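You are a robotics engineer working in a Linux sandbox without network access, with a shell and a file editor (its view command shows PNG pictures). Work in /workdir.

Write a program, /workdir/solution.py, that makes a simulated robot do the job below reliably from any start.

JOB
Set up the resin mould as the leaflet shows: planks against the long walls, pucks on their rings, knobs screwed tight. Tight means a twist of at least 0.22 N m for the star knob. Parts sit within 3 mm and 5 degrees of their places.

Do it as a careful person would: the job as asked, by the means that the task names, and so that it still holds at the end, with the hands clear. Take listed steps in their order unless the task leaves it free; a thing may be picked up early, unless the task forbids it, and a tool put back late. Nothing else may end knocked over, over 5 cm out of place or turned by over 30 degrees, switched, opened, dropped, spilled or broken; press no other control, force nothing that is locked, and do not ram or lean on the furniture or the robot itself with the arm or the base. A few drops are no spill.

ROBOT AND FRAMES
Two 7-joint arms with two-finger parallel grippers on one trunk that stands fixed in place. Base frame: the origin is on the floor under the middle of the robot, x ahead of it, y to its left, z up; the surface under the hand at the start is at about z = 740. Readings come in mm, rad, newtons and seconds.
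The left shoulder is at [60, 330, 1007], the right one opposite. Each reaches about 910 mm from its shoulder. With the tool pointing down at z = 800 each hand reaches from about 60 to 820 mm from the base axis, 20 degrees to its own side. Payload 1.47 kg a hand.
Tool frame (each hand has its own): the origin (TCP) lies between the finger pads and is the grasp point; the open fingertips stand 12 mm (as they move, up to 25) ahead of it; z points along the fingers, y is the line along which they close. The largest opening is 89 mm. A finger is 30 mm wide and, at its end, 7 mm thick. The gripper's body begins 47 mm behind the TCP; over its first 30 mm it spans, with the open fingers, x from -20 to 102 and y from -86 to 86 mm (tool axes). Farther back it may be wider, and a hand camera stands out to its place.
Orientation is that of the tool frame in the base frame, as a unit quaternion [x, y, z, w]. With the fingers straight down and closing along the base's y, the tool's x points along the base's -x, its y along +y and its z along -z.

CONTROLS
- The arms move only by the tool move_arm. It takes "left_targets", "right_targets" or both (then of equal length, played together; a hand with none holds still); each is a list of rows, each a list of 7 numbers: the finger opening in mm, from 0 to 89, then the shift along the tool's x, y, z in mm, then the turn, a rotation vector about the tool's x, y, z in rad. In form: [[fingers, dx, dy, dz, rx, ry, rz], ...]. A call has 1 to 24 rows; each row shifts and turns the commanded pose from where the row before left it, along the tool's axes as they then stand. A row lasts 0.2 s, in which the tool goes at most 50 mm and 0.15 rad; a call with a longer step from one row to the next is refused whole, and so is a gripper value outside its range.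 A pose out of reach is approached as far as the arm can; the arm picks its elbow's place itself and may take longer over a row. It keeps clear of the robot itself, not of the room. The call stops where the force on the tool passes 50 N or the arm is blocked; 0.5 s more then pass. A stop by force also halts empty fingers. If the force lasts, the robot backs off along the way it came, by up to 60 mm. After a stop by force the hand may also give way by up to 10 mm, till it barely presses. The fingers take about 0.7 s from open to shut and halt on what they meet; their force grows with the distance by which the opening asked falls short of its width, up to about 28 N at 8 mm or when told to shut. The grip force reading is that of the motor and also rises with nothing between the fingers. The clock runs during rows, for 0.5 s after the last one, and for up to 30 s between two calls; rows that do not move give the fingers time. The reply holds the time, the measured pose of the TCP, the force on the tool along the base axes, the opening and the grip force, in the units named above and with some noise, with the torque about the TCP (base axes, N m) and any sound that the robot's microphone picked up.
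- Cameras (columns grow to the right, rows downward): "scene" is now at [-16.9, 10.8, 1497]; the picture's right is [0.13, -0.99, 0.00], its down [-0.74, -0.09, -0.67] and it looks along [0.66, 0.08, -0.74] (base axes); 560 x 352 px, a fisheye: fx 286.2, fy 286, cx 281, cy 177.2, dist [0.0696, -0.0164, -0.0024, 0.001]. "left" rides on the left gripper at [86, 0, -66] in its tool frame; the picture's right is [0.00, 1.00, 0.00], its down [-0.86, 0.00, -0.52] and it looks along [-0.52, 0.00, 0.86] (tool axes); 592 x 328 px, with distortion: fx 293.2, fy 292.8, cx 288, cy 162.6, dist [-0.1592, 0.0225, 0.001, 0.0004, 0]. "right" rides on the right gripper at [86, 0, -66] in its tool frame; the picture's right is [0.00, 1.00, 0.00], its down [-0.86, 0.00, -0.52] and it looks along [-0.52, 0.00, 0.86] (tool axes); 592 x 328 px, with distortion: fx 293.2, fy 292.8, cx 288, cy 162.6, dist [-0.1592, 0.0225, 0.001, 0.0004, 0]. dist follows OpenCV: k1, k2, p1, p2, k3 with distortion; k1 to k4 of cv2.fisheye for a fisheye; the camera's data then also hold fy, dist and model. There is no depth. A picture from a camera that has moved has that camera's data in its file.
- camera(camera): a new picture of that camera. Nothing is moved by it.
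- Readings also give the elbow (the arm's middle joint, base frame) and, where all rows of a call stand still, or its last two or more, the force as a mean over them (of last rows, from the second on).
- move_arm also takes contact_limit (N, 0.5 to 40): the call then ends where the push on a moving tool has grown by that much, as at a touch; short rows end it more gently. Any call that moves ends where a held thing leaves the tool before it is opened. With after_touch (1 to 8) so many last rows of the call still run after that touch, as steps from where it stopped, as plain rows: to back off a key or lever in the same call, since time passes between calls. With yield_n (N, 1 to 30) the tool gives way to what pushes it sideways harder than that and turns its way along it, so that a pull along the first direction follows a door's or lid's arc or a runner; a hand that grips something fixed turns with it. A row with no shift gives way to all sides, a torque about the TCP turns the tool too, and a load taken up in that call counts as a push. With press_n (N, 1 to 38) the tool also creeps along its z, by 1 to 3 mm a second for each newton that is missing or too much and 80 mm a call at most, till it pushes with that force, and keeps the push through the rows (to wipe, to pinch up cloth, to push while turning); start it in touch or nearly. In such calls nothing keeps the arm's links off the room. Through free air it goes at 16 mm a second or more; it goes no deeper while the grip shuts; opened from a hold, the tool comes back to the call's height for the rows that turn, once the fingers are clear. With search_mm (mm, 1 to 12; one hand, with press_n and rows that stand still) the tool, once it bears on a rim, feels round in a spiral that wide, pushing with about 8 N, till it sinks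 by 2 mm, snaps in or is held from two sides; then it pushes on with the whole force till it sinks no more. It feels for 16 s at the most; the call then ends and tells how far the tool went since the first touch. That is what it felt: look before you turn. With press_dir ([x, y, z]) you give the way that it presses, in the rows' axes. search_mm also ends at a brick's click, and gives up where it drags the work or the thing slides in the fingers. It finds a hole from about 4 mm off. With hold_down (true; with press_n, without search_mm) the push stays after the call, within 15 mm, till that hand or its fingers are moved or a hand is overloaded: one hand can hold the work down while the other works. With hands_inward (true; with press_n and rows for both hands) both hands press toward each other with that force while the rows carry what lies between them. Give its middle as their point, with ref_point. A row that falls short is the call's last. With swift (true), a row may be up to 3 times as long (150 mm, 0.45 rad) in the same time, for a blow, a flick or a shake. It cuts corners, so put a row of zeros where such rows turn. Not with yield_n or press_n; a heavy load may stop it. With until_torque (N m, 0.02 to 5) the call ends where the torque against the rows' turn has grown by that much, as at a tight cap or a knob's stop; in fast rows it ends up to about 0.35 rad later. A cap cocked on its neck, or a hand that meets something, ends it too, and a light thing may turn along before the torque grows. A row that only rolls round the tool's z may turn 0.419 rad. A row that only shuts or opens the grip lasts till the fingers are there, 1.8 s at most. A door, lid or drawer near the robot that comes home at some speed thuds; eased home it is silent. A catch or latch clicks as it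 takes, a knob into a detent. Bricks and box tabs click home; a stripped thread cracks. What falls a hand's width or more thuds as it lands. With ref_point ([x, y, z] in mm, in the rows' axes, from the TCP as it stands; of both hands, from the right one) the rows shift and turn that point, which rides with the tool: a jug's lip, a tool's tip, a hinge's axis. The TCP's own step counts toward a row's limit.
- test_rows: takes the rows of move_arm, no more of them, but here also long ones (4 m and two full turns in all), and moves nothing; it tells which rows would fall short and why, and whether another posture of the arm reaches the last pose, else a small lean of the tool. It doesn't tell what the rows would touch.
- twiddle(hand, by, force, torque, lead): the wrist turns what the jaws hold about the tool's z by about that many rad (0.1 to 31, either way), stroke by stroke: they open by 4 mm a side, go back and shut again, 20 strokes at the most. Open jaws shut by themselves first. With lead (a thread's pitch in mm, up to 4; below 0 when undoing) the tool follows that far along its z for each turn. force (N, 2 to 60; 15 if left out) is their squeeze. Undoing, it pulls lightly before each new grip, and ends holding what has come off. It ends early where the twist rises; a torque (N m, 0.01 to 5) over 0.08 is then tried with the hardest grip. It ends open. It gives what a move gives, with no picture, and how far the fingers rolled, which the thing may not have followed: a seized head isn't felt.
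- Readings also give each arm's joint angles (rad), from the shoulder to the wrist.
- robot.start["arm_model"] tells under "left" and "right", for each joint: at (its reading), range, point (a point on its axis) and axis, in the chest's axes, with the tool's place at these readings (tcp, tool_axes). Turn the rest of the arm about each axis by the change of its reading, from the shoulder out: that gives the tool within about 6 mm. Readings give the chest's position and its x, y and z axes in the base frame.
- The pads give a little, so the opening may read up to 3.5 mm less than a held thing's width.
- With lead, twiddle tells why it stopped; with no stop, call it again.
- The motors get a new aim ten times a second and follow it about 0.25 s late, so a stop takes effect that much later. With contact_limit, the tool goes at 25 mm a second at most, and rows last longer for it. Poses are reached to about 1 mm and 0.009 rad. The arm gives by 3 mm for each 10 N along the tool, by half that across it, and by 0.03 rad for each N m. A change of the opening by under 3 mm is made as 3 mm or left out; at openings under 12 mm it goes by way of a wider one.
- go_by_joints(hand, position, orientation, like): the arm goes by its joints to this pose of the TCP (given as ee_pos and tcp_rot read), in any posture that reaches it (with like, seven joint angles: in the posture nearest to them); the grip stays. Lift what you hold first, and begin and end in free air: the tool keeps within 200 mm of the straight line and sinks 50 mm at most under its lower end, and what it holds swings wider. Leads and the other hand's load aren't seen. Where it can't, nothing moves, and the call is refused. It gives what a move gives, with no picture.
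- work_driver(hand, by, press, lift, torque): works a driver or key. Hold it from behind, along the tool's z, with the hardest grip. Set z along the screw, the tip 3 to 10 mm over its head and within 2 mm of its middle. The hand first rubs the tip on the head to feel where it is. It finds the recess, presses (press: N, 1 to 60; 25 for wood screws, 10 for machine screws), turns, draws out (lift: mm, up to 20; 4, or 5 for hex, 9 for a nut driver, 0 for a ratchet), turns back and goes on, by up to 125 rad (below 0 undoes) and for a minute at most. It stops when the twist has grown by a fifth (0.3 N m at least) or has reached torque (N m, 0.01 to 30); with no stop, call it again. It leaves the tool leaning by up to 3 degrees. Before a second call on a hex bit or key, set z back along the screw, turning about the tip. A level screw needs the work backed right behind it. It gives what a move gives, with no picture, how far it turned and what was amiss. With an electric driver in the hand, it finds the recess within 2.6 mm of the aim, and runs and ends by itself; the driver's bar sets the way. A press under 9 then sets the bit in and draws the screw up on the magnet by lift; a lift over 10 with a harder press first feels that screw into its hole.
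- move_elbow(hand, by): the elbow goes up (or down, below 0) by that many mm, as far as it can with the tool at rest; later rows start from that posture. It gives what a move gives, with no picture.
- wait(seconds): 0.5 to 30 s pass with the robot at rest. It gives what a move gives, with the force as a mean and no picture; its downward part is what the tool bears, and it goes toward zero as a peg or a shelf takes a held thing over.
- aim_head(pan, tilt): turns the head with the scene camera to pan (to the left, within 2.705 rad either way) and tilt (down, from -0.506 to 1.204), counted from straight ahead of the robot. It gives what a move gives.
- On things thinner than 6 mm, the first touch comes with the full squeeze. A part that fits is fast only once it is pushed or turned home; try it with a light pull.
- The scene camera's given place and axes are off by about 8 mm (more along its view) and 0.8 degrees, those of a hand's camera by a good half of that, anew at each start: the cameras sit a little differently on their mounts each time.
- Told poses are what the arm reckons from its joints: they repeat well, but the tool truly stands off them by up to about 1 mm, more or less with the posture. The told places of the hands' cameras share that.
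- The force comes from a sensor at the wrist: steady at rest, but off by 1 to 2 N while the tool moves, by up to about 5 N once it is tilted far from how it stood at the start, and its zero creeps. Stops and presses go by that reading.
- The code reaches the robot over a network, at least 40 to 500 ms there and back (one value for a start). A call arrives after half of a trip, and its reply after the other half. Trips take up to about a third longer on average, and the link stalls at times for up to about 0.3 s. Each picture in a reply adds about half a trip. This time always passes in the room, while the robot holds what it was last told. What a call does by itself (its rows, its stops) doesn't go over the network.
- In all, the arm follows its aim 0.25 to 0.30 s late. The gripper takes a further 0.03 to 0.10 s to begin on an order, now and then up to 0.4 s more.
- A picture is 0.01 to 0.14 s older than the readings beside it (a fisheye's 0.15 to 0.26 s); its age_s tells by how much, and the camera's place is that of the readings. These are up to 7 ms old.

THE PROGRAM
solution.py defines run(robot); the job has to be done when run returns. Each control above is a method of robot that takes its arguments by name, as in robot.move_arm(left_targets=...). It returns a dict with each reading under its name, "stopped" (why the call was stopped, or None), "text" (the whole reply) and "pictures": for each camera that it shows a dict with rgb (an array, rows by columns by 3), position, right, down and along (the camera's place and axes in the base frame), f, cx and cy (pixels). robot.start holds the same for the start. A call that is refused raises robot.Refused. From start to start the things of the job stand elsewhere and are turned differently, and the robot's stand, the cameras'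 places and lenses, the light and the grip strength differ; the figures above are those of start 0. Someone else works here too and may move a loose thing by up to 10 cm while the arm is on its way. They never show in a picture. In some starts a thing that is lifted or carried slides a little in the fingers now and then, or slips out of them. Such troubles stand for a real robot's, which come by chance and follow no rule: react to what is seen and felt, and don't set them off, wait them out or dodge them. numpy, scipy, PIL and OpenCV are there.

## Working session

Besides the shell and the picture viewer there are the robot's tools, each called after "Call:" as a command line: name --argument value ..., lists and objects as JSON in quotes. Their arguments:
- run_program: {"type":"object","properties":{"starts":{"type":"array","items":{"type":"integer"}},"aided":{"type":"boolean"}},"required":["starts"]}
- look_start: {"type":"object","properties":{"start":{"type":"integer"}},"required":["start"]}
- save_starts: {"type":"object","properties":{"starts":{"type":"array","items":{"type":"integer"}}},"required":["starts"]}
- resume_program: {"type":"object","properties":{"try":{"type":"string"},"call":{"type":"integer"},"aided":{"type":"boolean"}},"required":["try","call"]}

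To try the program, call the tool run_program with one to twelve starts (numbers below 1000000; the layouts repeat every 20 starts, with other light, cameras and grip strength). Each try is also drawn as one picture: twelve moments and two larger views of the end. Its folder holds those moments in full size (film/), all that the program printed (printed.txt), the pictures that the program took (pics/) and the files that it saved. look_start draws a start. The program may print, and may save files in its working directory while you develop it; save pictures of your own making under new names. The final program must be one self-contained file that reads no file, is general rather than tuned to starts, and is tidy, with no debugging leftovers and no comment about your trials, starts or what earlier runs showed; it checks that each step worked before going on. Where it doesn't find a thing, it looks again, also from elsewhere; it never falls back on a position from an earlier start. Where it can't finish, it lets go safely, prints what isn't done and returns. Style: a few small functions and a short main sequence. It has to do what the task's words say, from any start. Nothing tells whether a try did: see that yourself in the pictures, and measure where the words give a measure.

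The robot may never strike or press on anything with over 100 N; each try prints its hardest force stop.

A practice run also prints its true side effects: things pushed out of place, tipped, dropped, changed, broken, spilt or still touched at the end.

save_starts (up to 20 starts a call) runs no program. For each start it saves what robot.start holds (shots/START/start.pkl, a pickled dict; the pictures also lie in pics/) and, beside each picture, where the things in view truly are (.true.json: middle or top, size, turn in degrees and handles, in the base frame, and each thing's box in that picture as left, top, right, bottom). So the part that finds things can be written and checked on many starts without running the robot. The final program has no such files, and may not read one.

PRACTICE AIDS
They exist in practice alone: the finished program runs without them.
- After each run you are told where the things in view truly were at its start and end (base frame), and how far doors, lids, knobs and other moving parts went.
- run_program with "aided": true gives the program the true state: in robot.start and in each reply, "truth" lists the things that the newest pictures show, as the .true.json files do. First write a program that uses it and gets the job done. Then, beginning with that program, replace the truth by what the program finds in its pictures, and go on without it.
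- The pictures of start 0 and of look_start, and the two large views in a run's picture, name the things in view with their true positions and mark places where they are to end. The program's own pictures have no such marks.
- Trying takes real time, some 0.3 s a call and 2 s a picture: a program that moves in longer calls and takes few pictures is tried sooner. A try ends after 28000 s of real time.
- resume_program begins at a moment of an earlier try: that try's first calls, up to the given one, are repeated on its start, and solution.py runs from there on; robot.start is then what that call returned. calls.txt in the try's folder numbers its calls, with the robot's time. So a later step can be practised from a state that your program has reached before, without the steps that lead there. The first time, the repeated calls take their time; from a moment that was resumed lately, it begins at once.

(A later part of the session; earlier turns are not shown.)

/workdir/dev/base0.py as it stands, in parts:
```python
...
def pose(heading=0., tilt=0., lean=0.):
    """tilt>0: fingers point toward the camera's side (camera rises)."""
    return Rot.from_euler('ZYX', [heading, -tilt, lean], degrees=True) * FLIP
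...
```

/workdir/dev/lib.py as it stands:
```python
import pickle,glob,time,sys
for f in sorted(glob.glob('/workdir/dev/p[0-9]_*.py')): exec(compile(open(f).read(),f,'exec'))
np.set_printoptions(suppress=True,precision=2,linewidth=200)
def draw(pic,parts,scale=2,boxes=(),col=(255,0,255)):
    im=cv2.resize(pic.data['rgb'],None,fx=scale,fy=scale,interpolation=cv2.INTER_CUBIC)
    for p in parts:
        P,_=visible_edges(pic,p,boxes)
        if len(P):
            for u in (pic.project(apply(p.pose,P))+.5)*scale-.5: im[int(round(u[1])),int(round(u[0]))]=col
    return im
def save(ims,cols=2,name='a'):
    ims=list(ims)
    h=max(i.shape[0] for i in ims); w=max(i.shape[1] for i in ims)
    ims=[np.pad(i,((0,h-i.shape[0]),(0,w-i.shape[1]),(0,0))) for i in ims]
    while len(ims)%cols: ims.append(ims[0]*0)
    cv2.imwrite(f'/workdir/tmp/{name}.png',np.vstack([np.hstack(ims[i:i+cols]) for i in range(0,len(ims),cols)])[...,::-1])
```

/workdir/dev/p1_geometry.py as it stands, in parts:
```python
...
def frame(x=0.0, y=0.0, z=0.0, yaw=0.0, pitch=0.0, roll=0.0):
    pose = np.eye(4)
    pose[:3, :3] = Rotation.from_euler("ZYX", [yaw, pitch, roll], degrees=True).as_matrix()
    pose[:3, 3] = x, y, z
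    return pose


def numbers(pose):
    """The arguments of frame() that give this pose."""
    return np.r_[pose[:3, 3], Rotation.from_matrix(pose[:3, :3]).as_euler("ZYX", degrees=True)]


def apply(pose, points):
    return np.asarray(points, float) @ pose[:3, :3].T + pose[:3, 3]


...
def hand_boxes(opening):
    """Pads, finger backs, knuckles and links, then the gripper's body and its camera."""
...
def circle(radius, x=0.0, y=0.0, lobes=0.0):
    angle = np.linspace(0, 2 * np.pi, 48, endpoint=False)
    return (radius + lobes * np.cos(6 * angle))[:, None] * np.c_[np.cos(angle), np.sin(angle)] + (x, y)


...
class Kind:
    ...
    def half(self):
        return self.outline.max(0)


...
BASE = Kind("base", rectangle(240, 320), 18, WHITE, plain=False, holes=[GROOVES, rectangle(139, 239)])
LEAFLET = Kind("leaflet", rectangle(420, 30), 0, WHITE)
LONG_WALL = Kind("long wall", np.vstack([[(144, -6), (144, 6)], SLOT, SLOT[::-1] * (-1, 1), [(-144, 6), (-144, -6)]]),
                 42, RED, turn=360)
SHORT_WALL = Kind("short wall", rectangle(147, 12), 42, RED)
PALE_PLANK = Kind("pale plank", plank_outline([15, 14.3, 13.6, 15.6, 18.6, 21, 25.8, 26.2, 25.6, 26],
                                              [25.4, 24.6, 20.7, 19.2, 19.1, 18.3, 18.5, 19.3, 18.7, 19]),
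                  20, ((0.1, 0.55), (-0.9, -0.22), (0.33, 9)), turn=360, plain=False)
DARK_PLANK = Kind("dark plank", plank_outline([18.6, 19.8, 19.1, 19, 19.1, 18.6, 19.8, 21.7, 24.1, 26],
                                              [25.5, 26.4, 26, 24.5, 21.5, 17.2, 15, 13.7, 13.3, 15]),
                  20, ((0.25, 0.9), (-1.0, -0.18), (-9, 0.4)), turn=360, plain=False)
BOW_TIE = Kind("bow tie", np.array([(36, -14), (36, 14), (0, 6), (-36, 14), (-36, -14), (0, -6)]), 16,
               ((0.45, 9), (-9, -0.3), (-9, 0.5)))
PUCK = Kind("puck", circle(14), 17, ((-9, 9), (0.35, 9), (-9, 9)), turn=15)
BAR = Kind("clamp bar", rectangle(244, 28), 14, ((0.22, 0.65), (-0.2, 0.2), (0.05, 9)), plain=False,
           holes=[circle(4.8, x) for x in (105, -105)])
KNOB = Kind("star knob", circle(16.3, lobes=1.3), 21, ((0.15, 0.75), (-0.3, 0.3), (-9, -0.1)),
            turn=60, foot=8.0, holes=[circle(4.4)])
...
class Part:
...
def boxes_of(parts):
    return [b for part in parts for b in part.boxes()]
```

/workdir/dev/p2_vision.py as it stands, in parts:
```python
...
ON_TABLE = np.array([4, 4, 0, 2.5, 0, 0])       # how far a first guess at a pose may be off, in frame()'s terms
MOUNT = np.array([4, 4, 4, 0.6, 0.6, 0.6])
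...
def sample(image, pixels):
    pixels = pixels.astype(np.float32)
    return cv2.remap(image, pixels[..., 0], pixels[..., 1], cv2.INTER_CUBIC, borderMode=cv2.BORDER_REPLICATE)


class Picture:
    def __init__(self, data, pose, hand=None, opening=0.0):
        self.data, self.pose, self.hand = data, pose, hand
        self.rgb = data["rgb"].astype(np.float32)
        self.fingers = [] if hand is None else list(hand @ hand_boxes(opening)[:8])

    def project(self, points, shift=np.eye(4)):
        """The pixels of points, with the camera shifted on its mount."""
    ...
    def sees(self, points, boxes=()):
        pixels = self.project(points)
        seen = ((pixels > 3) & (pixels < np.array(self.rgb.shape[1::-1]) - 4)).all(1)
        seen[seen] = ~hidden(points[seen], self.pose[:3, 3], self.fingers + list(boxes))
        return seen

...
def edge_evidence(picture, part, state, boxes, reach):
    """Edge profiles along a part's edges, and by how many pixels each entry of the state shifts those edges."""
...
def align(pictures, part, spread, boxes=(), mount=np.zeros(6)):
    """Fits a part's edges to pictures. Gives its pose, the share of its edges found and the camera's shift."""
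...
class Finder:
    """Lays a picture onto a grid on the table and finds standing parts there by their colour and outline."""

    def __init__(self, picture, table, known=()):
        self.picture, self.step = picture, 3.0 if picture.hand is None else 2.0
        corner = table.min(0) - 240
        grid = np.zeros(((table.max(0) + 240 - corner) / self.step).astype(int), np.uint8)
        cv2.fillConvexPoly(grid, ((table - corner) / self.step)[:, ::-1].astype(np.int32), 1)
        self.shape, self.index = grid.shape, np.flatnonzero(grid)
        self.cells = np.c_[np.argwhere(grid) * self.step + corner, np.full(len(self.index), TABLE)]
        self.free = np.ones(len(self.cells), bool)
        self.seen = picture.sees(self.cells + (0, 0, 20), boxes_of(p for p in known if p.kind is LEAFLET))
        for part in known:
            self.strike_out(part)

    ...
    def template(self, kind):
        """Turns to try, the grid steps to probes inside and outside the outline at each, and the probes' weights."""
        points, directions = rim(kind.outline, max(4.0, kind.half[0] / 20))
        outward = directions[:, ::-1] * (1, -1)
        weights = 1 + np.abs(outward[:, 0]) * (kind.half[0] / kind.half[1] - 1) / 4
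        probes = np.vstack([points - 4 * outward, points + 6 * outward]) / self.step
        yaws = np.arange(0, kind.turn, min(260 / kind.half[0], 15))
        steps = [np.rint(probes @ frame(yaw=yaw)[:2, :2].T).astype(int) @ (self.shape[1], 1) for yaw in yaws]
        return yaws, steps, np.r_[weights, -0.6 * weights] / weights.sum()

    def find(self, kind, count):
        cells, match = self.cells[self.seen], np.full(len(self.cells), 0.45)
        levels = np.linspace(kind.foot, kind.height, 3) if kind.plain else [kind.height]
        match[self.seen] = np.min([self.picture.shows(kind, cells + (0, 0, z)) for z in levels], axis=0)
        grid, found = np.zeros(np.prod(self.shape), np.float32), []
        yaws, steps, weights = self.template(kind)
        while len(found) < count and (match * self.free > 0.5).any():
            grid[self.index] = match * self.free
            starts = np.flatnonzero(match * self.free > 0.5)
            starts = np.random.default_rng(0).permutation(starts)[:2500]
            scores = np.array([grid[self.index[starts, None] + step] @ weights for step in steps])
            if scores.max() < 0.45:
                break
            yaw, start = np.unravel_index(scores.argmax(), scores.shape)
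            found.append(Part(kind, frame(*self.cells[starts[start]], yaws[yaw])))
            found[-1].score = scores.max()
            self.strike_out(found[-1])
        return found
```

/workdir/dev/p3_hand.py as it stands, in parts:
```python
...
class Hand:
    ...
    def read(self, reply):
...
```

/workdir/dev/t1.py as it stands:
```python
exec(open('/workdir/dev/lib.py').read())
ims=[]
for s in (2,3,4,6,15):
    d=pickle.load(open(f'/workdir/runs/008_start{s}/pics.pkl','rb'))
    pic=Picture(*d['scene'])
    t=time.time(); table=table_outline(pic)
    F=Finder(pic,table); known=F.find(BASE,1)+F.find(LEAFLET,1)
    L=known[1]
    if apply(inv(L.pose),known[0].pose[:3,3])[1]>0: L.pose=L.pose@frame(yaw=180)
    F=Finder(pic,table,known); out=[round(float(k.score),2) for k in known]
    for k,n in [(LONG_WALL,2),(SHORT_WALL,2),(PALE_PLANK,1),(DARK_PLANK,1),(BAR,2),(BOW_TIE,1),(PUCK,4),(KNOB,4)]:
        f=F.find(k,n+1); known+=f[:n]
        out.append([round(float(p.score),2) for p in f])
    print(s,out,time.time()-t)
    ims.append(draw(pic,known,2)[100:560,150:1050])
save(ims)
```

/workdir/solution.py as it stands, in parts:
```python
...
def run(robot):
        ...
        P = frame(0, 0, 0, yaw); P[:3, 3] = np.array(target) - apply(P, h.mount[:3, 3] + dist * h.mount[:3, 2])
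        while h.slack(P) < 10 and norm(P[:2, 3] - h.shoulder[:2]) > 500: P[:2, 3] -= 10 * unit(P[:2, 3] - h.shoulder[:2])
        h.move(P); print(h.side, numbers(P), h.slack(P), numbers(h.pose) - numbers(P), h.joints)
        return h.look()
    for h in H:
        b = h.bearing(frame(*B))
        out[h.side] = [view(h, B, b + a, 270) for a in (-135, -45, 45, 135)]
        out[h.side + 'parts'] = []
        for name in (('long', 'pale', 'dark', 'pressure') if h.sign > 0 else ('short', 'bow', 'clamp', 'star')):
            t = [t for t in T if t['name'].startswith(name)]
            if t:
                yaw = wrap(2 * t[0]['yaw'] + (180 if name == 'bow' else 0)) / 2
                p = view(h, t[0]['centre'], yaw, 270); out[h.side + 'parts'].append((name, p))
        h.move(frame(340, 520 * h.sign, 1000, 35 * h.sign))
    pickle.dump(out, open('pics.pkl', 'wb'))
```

View /workdir/tmp/a.png

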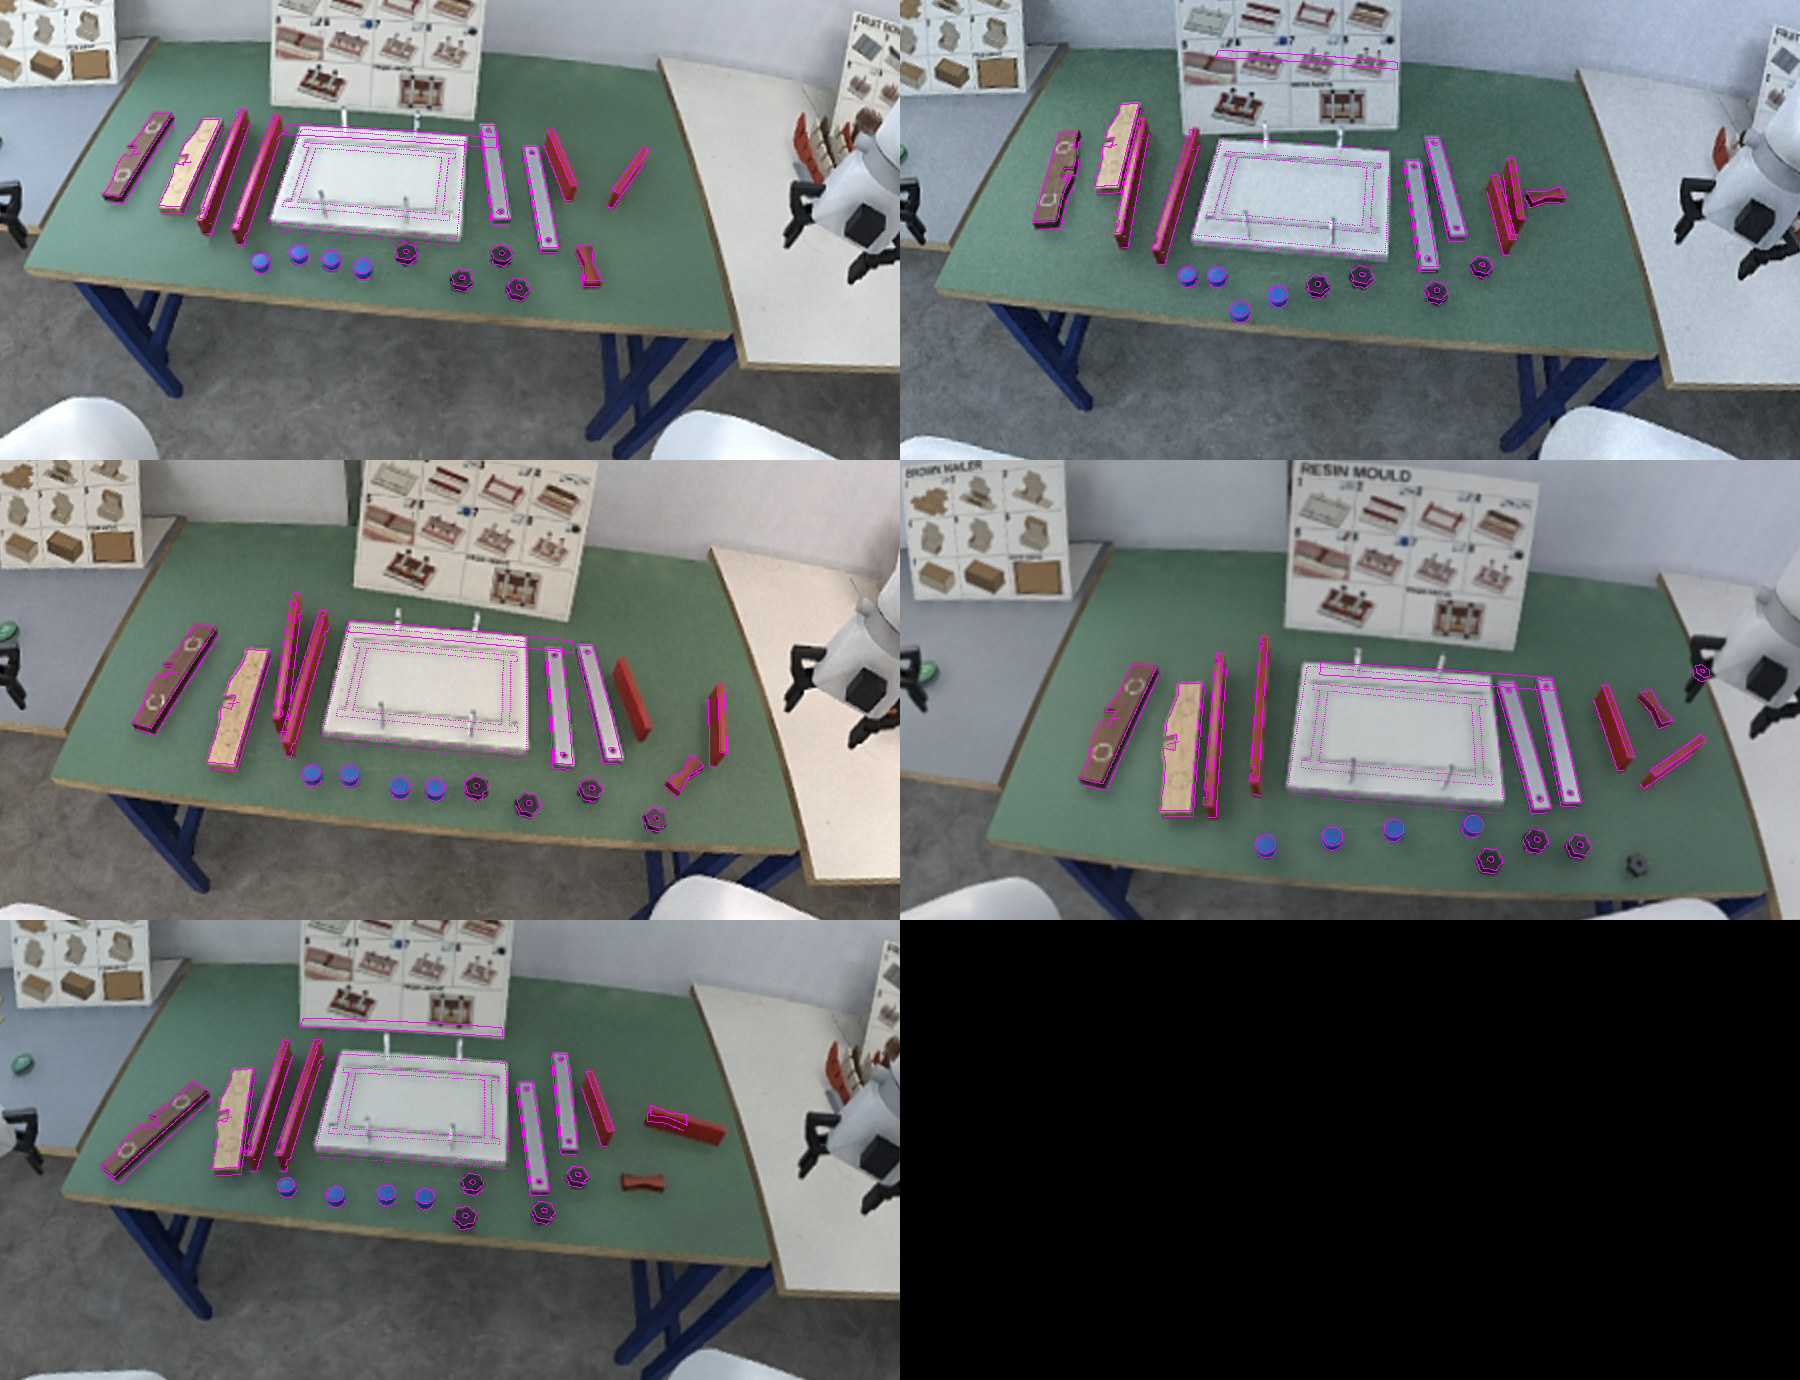

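```bash
cd /workdir; python3 - <<'EOF'
s=open('/workdir/dev/p2_vision.py').read()
s=s.replace("def __init__(self, picture, table, known=()):","def __init__(self, picture, table, known=(), boxes=()):")
s=s.replace("self.seen = picture.sees(self.cells + (0, 0, 20), boxes_of(p for p in known if p.kind is LEAFLET))",
 "self.seen = picture.sees(self.cells + (0, 0, 5), boxes_of(known) + list(boxes))")
s=s.replace("""        return yaws, steps, np.r_[weights, -0.6 * weights] / weights.sum()""","""        return yaws, steps, np.r_[weights, -0.6 * weights] / weights.sum()""")
s=s.replace("""        grid, found = np.zeros(np.prod(self.shape), np.float32), []""","""        grid, found = np.full(np.prod(self.shape), 0.3, np.float32), []""")
s=s.replace("grid[self.index] = match * self.free","grid[self.index] = np.where(self.free, match, 0.3)")
open('/workdir/dev/p2_vision.py','w').write(s)
s=open('/workdir/dev/t1.py').read()
s=s.replace("F=Finder(pic,table); known=F.find(BASE,1)+F.find(LEAFLET,1)","known=Finder(pic,table).find(BASE,1); known+=Finder(pic,table,known).find(LEAFLET,1)")
s=s.replace("F=Finder(pic,table,known);","F=Finder(pic,table,known,[b for g in(1,-1) for b in frame(340,520*g,1000,35*g)@hand_boxes(89)]);")
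s=s.replace("n+1","n")
s=s.replace("save(ims)","").replace("    ims.append","    print(numbers(inv(known[0].pose)@L.pose)); pickle.dump((table,[(p.kind.name,p.pose) for p in known]),open(f'/workdir/tmp/known{s}.pkl','wb'))\n    #")
open('/workdir/dev/t1.py','w').write(s)
EOF
python3 dev/t1.py
cat >> dev/lib.py <<'EOF'
BYNAME={k.name:k for k in list(globals().values()) if isinstance(k,Kind)}
def known_of(s):
    table,k=pickle.load(open(f'/workdir/tmp/known{s}.pkl','rb'))
    return table,[Part(BYNAME[n],p) for n,p in k]
EOF
cat > dev/t3.py <<'EOF'
exec(open('/workdir/dev/lib.py').read())
cal={}
for s in (2,3,4,6,15):
    d=pickle.load(open(f'/workdir/runs/008_start{s}/pics.pkl','rb'))
    table,known=known_of(s)
    for side in('left','right'):
        t=time.time()
        pics=[Picture(*p) for p in d[side]]
        base=Part(BASE,known[0].pose)
        base.pose,sh,_=align(pics[:1],base,ON_TABLE*(3,3,0,.8,0,0))
        o=[sh]
        for it in range(3):
            base.pose,sh,shift=align(pics,base,ON_TABLE*(1,1,0,.4,0,0),mount=MOUNT)
            for p in pics: p.pose=p.pose@shift
            o.append(sh)
        tot=inv(d[side][0][1])@pics[0].pose; cal[s,side]=tot; cal[s,side,'base']=base.pose
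        print(s,side,numbers(base.pose)[[0,1,3]],np.array(o),numbers(tot),round(time.time()-t,1))
        print('    ',np.array([numbers(inv(base.pose)@align([p],base,ON_TABLE)[0])[[0,1,3]] for p in pics]).ravel())
pickle.dump(cal,open('/workdir/tmp/cal.pkl','wb'))
EOF
python3 dev/t3.py
```

```text
2 [0.7, 0.67, [0.73, 0.65], [0.92, 0.88], [0.84], [0.78], [0.97, 0.97], [0.73], [1.0, 0.99, 0.99, 0.98], [0.77, 0.71, 0.63, 0.55]] 2.896897077560425
[-222.78  -32.08    0.     88.38    0.      0.  ]
3 [0.75, 0.62, [0.7, 0.69], [0.74, 0.69], [0.85], [0.8], [0.97, 0.98], [0.68], [1.0, 1.0, 1.0, 0.96], [0.73, 0.69, 0.68, 0.59]] 3.029615640640259
[-184.94  -45.78    0.     98.29    0.      0.  ]
4 [0.8, 0.69, [0.82, 0.77], [0.94, 0.76], [0.85], [0.8], [0.97, 0.97], [0.79], [1.0, 1.0, 1.0, 0.99], [0.89, 0.81, 0.73, 0.65]] 2.6746394634246826
[-239.73   35.41    0.     83.43    0.      0.  ]
6 [0.73, 0.7, [0.84, 0.82], [0.87], [0.9], [0.89], [0.69, 0.61], [0.54], [1.0, 1.0, 1.0, 1.0], [0.85, 0.82, 0.73, 0.52]] 2.8070411682128906
[-101.5   196.55    0.      7.9     0.      0.  ]
15 [0.73, 0.7, [0.76, 0.75], [0.91, 0.8], [0.89], [0.78], [0.95, 0.9], [0.73], [1.0, 1.0, 0.99, 0.98], [0.79, 0.63, 0.6, 0.59]] 2.7619071006774902
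[-233.68  -51.49    0.     88.69    0.      0.  ]
2 left [690.71  56.78 173.78] [0.46 0.99 0.99 0.99] [1.43 1.57 5.28 0.39 0.37 0.5 ] 0.5
     [ 0.01  0.15  0.02  0.03  0.16 -0.    0.11 -0.14  0.01 -0.12 -0.08 -0.01]
2 right [690.97  56.38 173.87] [0.56 0.66 0.98 0.99] [ 7.23  0.69  5.51  0.    0.71 -0.43] 0.5
     [-0.07 -0.   -0.01  0.06  0.08  0.02  0.01 -0.1  -0.04  0.02 -0.07  0.02]
3 left [640.11   6.44 173.34] [0.29 0.9  0.9  0.9 ] [-1.4   1.01 -5.26 -0.17 -0.7   0.1 ] 0.6
     [ 0.62  0.22  0.1  -0.04 -0.07 -0.02  0.09  0.03  0.03 -0.11 -0.05  0.02]
3 right [640.79   7.82 174.7 ] [0.33 0.98 0.99 0.99] [-0.28  1.37 -7.4  -0.27 -0.11 -0.13] 0.5
     [-0.15  0.14 -0.01  0.11  0.05  0.01  0.01  0.06 -0.05  0.06 -0.19  0.04]
4 left [591.15 -42.78 174.19] [0.52 0.98 0.99 0.99] [ 1.67  3.46  5.08 -0.25  0.21 -0.14] 0.6
     [ 0.06 -0.07  0.01 -0.05 -0.09  0.02 -0.    0.07  0.06  0.03  0.03 -0.06]
4 right [591.24 -43.15 174.15] [0.85 0.97 0.98 0.98] [-1.55  0.16  2.72  0.14  0.13 -0.54] 0.5
     [ 0.02  0.06 -0.02 -0.02 -0.06  0.03 -0.02  0.1   0.02 -0.    0.02 -0.03]
6 left [ 491.77 -143.17  174.91] [0.81 0.98 0.98 0.98] [ 0.02  1.71 -0.71 -0.65  0.25  0.08] 0.5
     [ 0.09 -0.21  0.03 -0.18  0.04 -0.02  0.09  0.2   0.05  0.05  0.02 -0.03]
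6 right [ 491.37 -142.76  174.35] [0.7  0.97 0.98 0.98] [-0.78  4.65  4.83  0.18 -0.19 -0.03] 0.6
     [ 0.05  0.02 -0.01 -0.04 -0.03  0.02  0.03 -0.02  0.   -0.05  0.03 -0.01]
15 left [690.53   6.61 174.05] [0.51 0.98 0.99 0.99] [-5.88  2.73 -1.09 -0.15 -0.08  0.02] 0.5
     [ 0.05 -0.08  0.03 -0.06 -0.05 -0.01  0.01  0.06  0.02  0.05  0.02 -0.04]
15 right [691.17   6.24 173.78] [0.59 0.97 0.98 0.98] [ 3.24  3.14 -5.83  0.12 -0.18  0.2 ] 0.5
     [-0.08  0.1  -0.01  0.09  0.03  0.06 -0.    0.05 -0.03  0.05 -0.07 -0.02]
```

```bash
cd /workdir; sed -i 's/rectangle(420, 30)/rectangle(420, 80)/' dev/p1_geometry.py; python3 dev/t1.py | cut -c1-150
cat > dev/t4.py <<'EOF'
exec(open('/workdir/dev/lib.py').read())
cal=pickle.load(open('/workdir/tmp/cal.pkl','rb'))
K={'long':LONG_WALL,'short':SHORT_WALL,'pale':PALE_PLANK,'dark':DARK_PLANK,'clamp':BAR,'bow':BOW_TIE,'pressure':PUCK,'star':KNOB}
ims=[];keep={}
for s in (2,3,4,6,15):
    d=pickle.load(open(f'/workdir/runs/008_start{s}/pics.pkl','rb'))
    table,known=known_of(s)
    for side in('left','right'):
        base=Part(BASE,cal[s,side,'base']); leaf=Part(LEAFLET,base.pose@inv(known[0].pose)@known[1].pose)
        for name,p in d[side+'parts']:
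            pic=Picture(*p); pic.pose=pic.pose@cal[s,side]; t=time.time()
            F=Finder(pic,table,[base,leaf]); parts=[]
            for k,n in [(LONG_WALL,2),(SHORT_WALL,2),(PALE_PLANK,1),(DARK_PLANK,1),(BAR,2),(BOW_TIE,1),(PUCK,4),(KNOB,4)]:
                parts+=F.find(k,n)
            T=[t for t in d['truth'] if t['name'].startswith(name)][0]
            c=[q for q in parts if q.kind is K[name]]
            if not c: print(s,name,'none'); continue
            q=min(c,key=lambda q:norm(q.pose[:2,3]-T['centre'][:2])); c0=numbers(q.pose)
            r=[align([pic],Part(q.kind,q.pose@frame(yaw=a)),ON_TABLE*(1,1,0,1 if q.kind.half[0]>50 else 4,0,0),boxes_of(o for o in parts+[base] if o is not q)) for a in ((0,180) if q.kind.turn==360 else (0,))]
            q.pose=max(r,key=lambda r:r[1])[0]; n=numbers(q.pose)
            keep.setdefault(name,[]).append((p,cal[s,side],q.pose))
            print(s,name,'%.2f'%q.score,(c0[:2]-T['centre'][:2]).round(),n[:2]-T['centre'][:2],round(n[3],1),T['yaw'],np.array([x[1] for x in r]),''.join(o.kind.name[0] for o in parts),round(time.time()-t,1))
            if s==3: ims.append(draw(pic,parts,2)[:,250:950])
save(ims,3); pickle.dump(keep,open('/workdir/tmp/keep.pkl','wb'))
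EOF
python3 dev/t4.py
```

```text
2 [0.7, 0.55, [0.73, 0.65], [0.92, 0.88], [0.84], [0.78], [0.97, 0.97], [0.73], [1.0, 0.99, 0.99, 0.98], [0.77, 0.71, 0.63, 0.55]] 3.325294256210327
[-250.3   -29.26    0.     89.62    0.      0.  ]
3 [0.75, 0.53, [0.7, 0.69], [0.74, 0.69], [0.85], [0.79], [0.97, 0.95], [0.68], [1.0, 1.0, 1.0, 0.96], [0.73, 0.69, 0.68, 0.59]] 2.6102969646453857
[-401.02  -31.77    0.     90.86    0.      0.  ]
4 [0.8, 0.63, [0.82, 0.77], [0.94, 0.76], [0.85], [0.8], [0.97, 0.97], [0.79], [1.0, 1.0, 1.0, 0.99], [0.89, 0.81, 0.73, 0.65]] 2.431969404220581
[-264.96   44.54    0.     83.43    0.      0.  ]
6 [0.73, 0.59, [0.84, 0.82], [0.95, 0.87], [0.9], [0.89], [0.97, 0.96], [0.74], [1.0, 1.0, 1.0, 1.0], [0.85, 0.82, 0.73, 0.52]] 2.6440954208374023
[-263.76    8.44    0.     88.38    0.      0.  ]
15 [0.73, 0.58, [0.76, 0.75], [0.91, 0.8], [0.89], [0.78], [0.95, 0.9], [0.73], [1.0, 1.0, 0.99, 0.98], [0.79, 0.63, 0.6, 0.59]] 2.548290729522705
[-257.84  -50.39    0.     88.69    0.      0.  ]
2 long 0.81 [3. 0.] [1.11 0.7 ] -6.2 -6.0 [0.99 0.93] llpdbppssss 2.3
2 pale 0.78 [-3.  0.] [-0.71  0.32] -6.7 -6.0 [0.95 0.35] llpdcbppps 2.3
2 dark 0.66 [1. 0.] [ 0.03 -0.38] -10.1 -10.0 [0.94 0.27] llpdcbp 2.1
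2 pressure 1.00 [1. 1.] [0.54 0.07] 0.4 -112.0 [0.69] lcbpppps 1.2
2 short none
2 bow 0.96 [0. 0.] [0.04 0.21] -0.0 -90.0 [0.92] cbs 0.9
2 clamp 0.82 [ 2. -1.] [ 0.3  -0.59] -179.3 1.0 [1.] lsccbpps 1.4
2 star 0.77 [ 4. -1.] [ 0.07 -0.69] 57.9 -95.0 [0.67] ccbppssss 1.1
3 long 0.85 [-1.  2.] [0.07 0.63] -6.7 -6.0 [0.98 0.91] llpdbpppsss 1.7
3 pale 0.72 [-2. -1.] [-0.92 -1.94] 0.6 1.0 [0.84 0.29] llpdccbss 1.8
3 dark 0.88 [2. 1.] [-0.31  0.26] -177.4 -177.0 [0.97 0.35] llpdcbpps 1.7
3 pressure 1.00 [1. 1.] [-0.46  0.85] -0.1 -92.0 [0.77] lldccbpppps 1.4
3 short none
3 bow 0.95 [0. 0.] [0.65 0.52] 102.5 12.0 [0.93] lssccb 1.4
3 clamp 1.00 [3. 0.] [-0.01  0.82] 0.2 0.0 [1.] lssccbpppsss 1.3
3 star 0.74 [3. 5.] [0.3  1.83] 24.8 117.0 [0.72] ssbppppss 1.4
4 long 0.83 [ 3. -1.] [1.66 0.71] -5.8 -6.0 [0.98 0.92] llpdcbppsss 1.7
4 pale 0.96 [-2. -1.] [-0.24 -0.42] -4.2 -4.0 [0.93 0.51] llpdcbppps 1.7
4 dark 0.92 [ 1. -1.] [0.07 0.06] -15.5 -16.0 [0.92 0.31] llspdccbp 1.9
4 pressure 1.00 [3. 2.] [0.42 0.74] 0.3 -76.0 [0.7] llspbppp 1.6
4 short none
4 bow 0.75 [1. 1.] [-0.08  0.9 ] 129.5 -141.0 [0.85] lccb 1.0
4 clamp 1.00 [-1. -1.] [-0.17 -0.19] 175.9 -4.0 [0.99] ssccbpppss 1.1
4 star 0.73 [ 4. -1.] [-0.21 -0.52] -2.2 -93.0 [0.74] ccbppsss 1.0
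6 long 0.83 [ 2. -1.] [0.41 0.26] -0.1 -1.0 [0.89 0.98] llpdcbpppsss 1.9
6 pale 0.96 [ 1. -1.] [0.39 0.25] 2.7 2.0 [0.91 0.48] llpdcbpppss 1.6
6 dark 0.90 [-1. -1.] [0.1  0.13] -12.1 -13.0 [0.93 0.25] llpdbpp 1.5
6 pressure 1.00 [ 1. -1.] [0.8  0.87] -0.2 -94.0 [0.67] llcbppp 1.1
6 short none
6 bow 0.95 [-1.  1.] [0.85 0.6 ] 20.4 110.0 [0.95] ssccbss 1.4
6 clamp 0.99 [ 1. -2.] [0.09 0.16] 1.5 1.0 [0.99] llccbpppsss 1.3
6 star 0.81 [0. 3.] [ 0.56 -0.24] 17.5 -11.0 [0.68] ppppssss 0.8
15 long 0.83 [1. 0.] [0.22 0.6 ] -5.9 -6.0 [0.98 0.94] llpdcppsss 1.8
15 pale 0.95 [2. 0.] [-0.15  0.22] 5.1 5.0 [0.94 0.46] llpdcbppss 1.7
15 dark 0.92 [ 0. -1.] [-0.23 -0.26] -33.6 -34.0 [0.91 0.29] sspdcbp 1.3
15 pressure 1.00 [-1. -2.] [-0.18  0.69] 0.1 -13.0 [0.66] sspdbpppps 1.2
15 short none
15 bow 0.94 [ 0. -1.] [ 0.11 -0.93] 87.6 -2.0 [0.83] lccbs 1.4
15 clamp 1.00 [-2.  1.] [-0.06 -0.72] 178.5 -1.0 [1.] lsccbpppssss 1.3
15 star 0.87 [ 2. -4.] [ 0.45 -1.04] 38.0 -113.0 [0.68] sccbppssss 1.2
```

```bash
cd /workdir; cat > dev/t5.py <<'EOF'
exec(open('/workdir/dev/lib.py').read())
keep=pickle.load(open('/workdir/tmp/keep.pkl','rb'))
ims=[]
for name,k in (('star',KNOB),('pressure',PUCK),('bow',BOW_TIE)):
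    for p,c,pose in keep[name]:
        pic=Picture(*p); pic.pose=pic.pose@c
        u=pic.project(apply(pose,[[0,0,10]]))[0].astype(int)
        sc=5 if k is not BOW_TIE else 3; h=150
        im=draw(pic,[Part(k,pose)],sc,col=(255,255,0))
        ims.append(im[max(0,u[1]*sc-h):u[1]*sc+h,max(0,u[0]*sc-h):u[0]*sc+h])
save(ims,5)
EOF
python3 dev/t5.py
```

```text
(no output)
```

View /workdir/tmp/a.png

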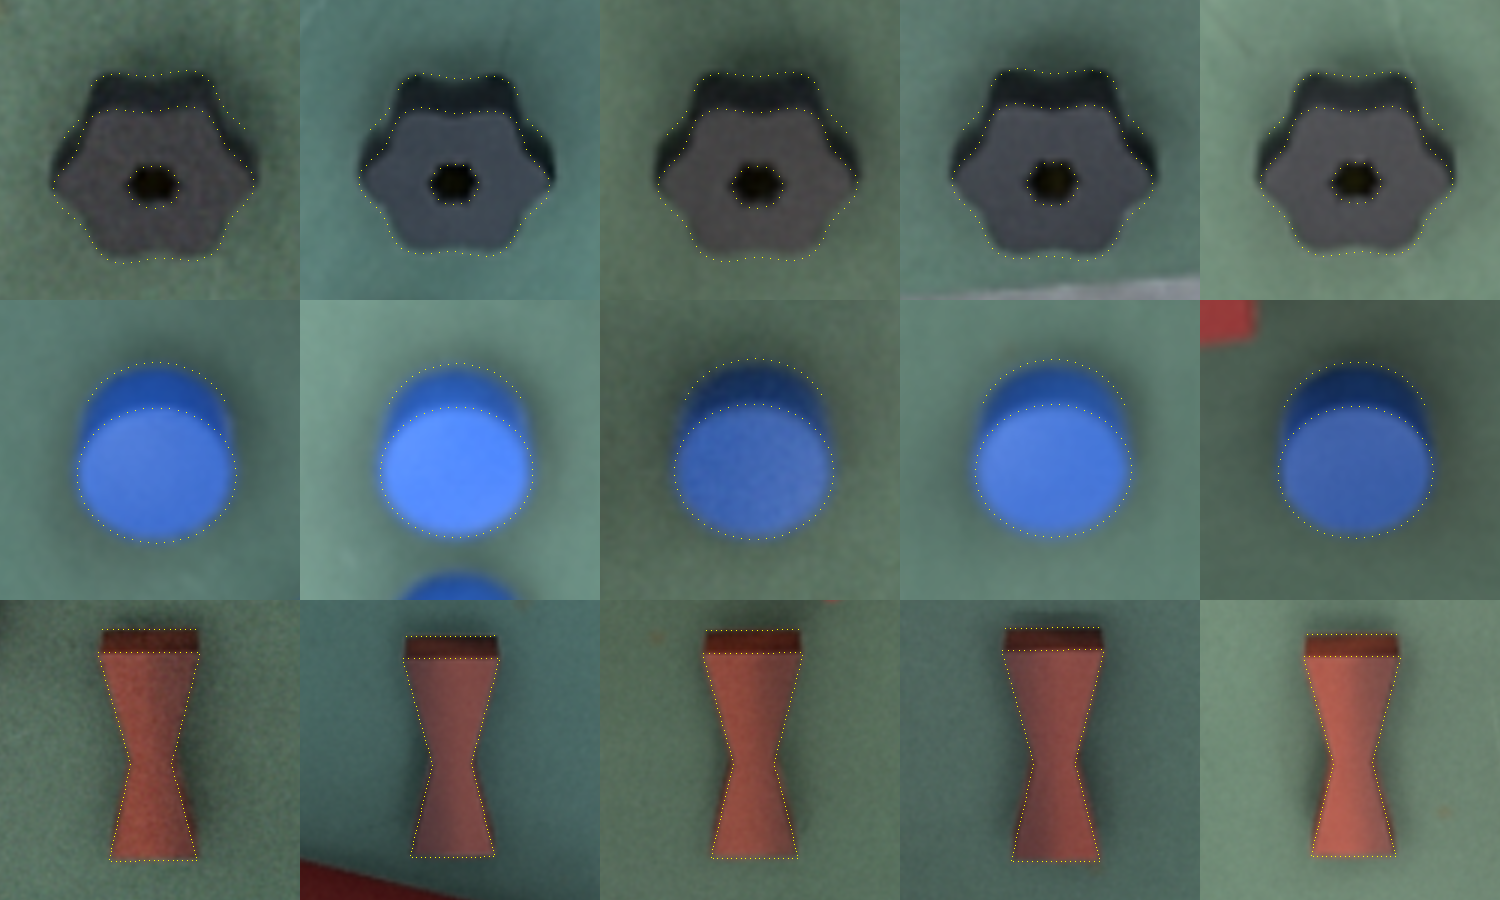

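```bash
cd /workdir; cat > dev/t6.py <<'EOF'
exec(open('/workdir/dev/lib.py').read())
keep=pickle.load(open('/workdir/tmp/keep.pkl','rb'))
def ortho(pic,pose,z,hx,hy,res):
    Y,X=np.mgrid[hy:-hy-1e-6:-res,-hx:hx+1e-6:res]
    return sample(pic.rgb,pic.project(apply(pose,np.dstack([X,Y,X*0+z]))))
ims=[]
for name,k,hx,hy,res in (('star',KNOB,22,22,.1),('pressure',PUCK,22,22,.1),('pale',PALE_PLANK,125,32,.15),('dark',DARK_PLANK,125,32,.15)):
    acc=0;n=0
    for p,c,pose in keep[name]:
        pic=Picture(*p); pic.pose=pic.pose@c
        for a in (range(0,360,60) if hx<50 else (0,)):
            o=ortho(pic,pose@frame(yaw=a),k.height,hx,hy,res); acc=acc+o;n+=1
    im=acc/n
    if k is KNOB: im=im*2
    im=im.clip(0,255).astype(np.uint8).copy()
    for o in [k.outline]+k.holes:
        for x,y in rim(o,1.5)[0]: cv2.circle(im,(int(round((x+hx)/res)),int(round((hy-y)/res))),1,(255,0,255),-1)
    ims.append(im)
save([np.hstack(ims[:2])]+ims[2:],1)
EOF
python3 dev/t6.py
```

```text
(no output)
```

View /workdir/tmp/a.png

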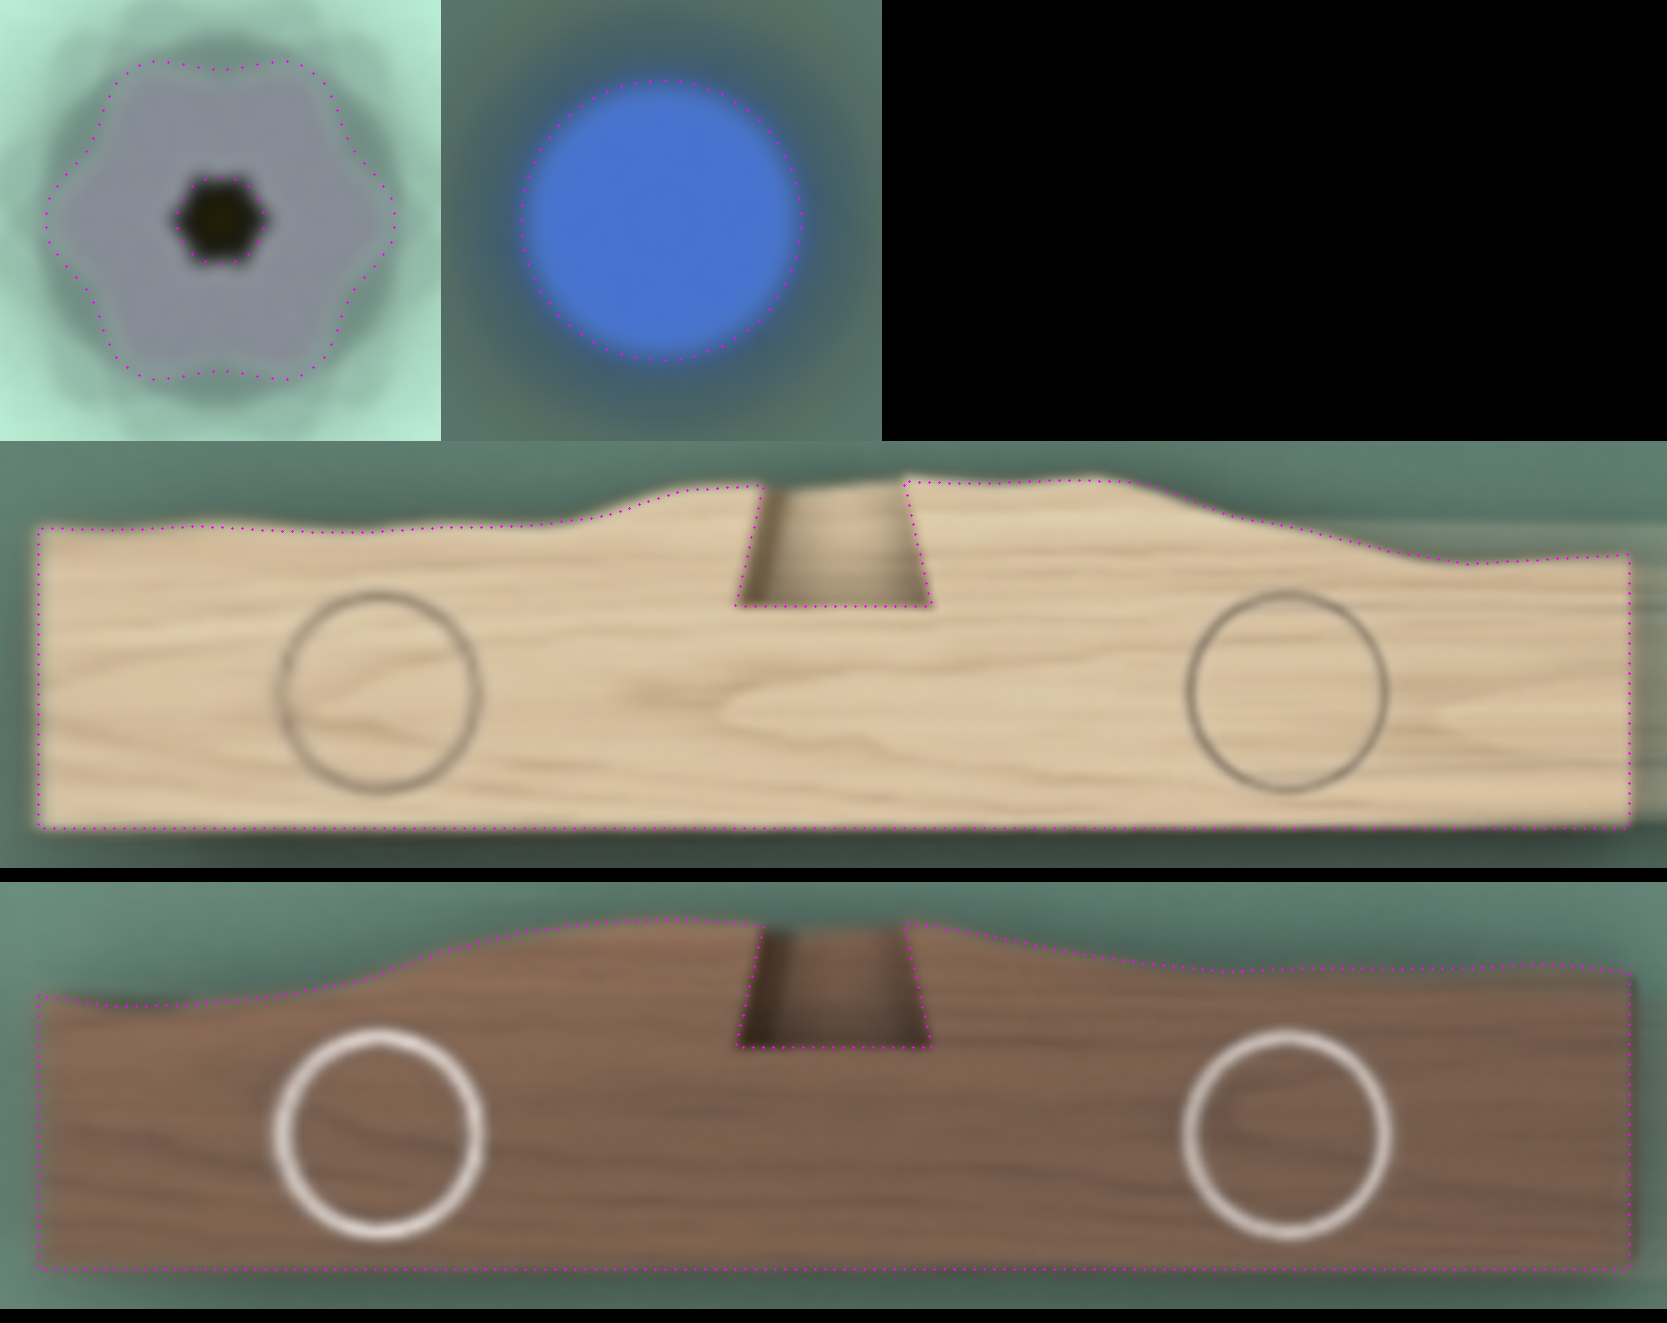

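```bash
cd /workdir; cat > dev/t7.py <<'EOF'
exec(open('/workdir/dev/lib.py').read())
keep=pickle.load(open('/workdir/tmp/keep.pkl','rb'))
p,c,pose=keep['pressure'][0]
pic=Picture(*p); pic.pose=pic.pose@c
pr,sl=edge_evidence(pic,Part(PUCK,pose),np.zeros(12),[],2)
print(pr.argmax(1)); print(pr.max(1).round())
for name,k in (('star',KNOB),('pressure',PUCK)):
  out=[]
  for p,c,pose in keep[name]:
    pic=Picture(*p); pic.pose=pic.pose@c
    A=np.radians(np.arange(0,360,5)); r=np.arange(11,21,.05)
    P=np.dstack([np.cos(A)[:,None]*r,np.sin(A)[:,None]*r,np.full((len(A),len(r)),k.height)])
    v=sample(pic.rgb,pic.project(apply(pose,P)))
    g=ndimage.gaussian_filter1d(norm(v[:,10:]-v[:,:-10],axis=2),3,axis=1); out.append(r[5:-5][g.argmax(1)].reshape(6,12))
  print(np.median(np.vstack(out),0))
EOF
python3 dev/t7.py
```

```text
[6 6 6 6 6 6 6 6 6 6 6 6 6 6 6 6 6 5 5 6 6 5 4 5 6 5 5 4 5 4 4 4 4 4 4 4 4 4 4 4 4 4 4 4 4 4 5 5 5 5 4 5 5 5 4 6 6 5 5 5 5 5 6 5 5 6 6 6 5 6 6 6 6 6 6 6 5 5 5 5 4]
[25. 25. 25. 24. 24. 24. 24. 24. 24. 25. 25. 25. 24. 24. 25. 26. 26. 24. 23. 23. 24. 24. 31. 26. 28. 34. 34. 33. 32. 32. 32. 35. 37. 35. 32. 29. 31. 33. 36. 34. 35. 34. 36. 38. 37. 38. 38. 40. 40.
 38. 36. 37. 38. 37. 36. 35. 36. 34. 34. 35. 34. 33. 32. 32. 31. 30. 32. 31. 32. 36. 39. 39. 37. 35. 35. 35. 34. 33. 34. 34. 33.]
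[17.38 17.   16.58 15.8  15.3  14.55 14.58 14.73 15.2  15.83 16.45 17.  ]
[13.53 13.55 13.63 13.68 13.75 13.73 13.55 13.63 13.68 13.6  13.6  13.6 ]
```

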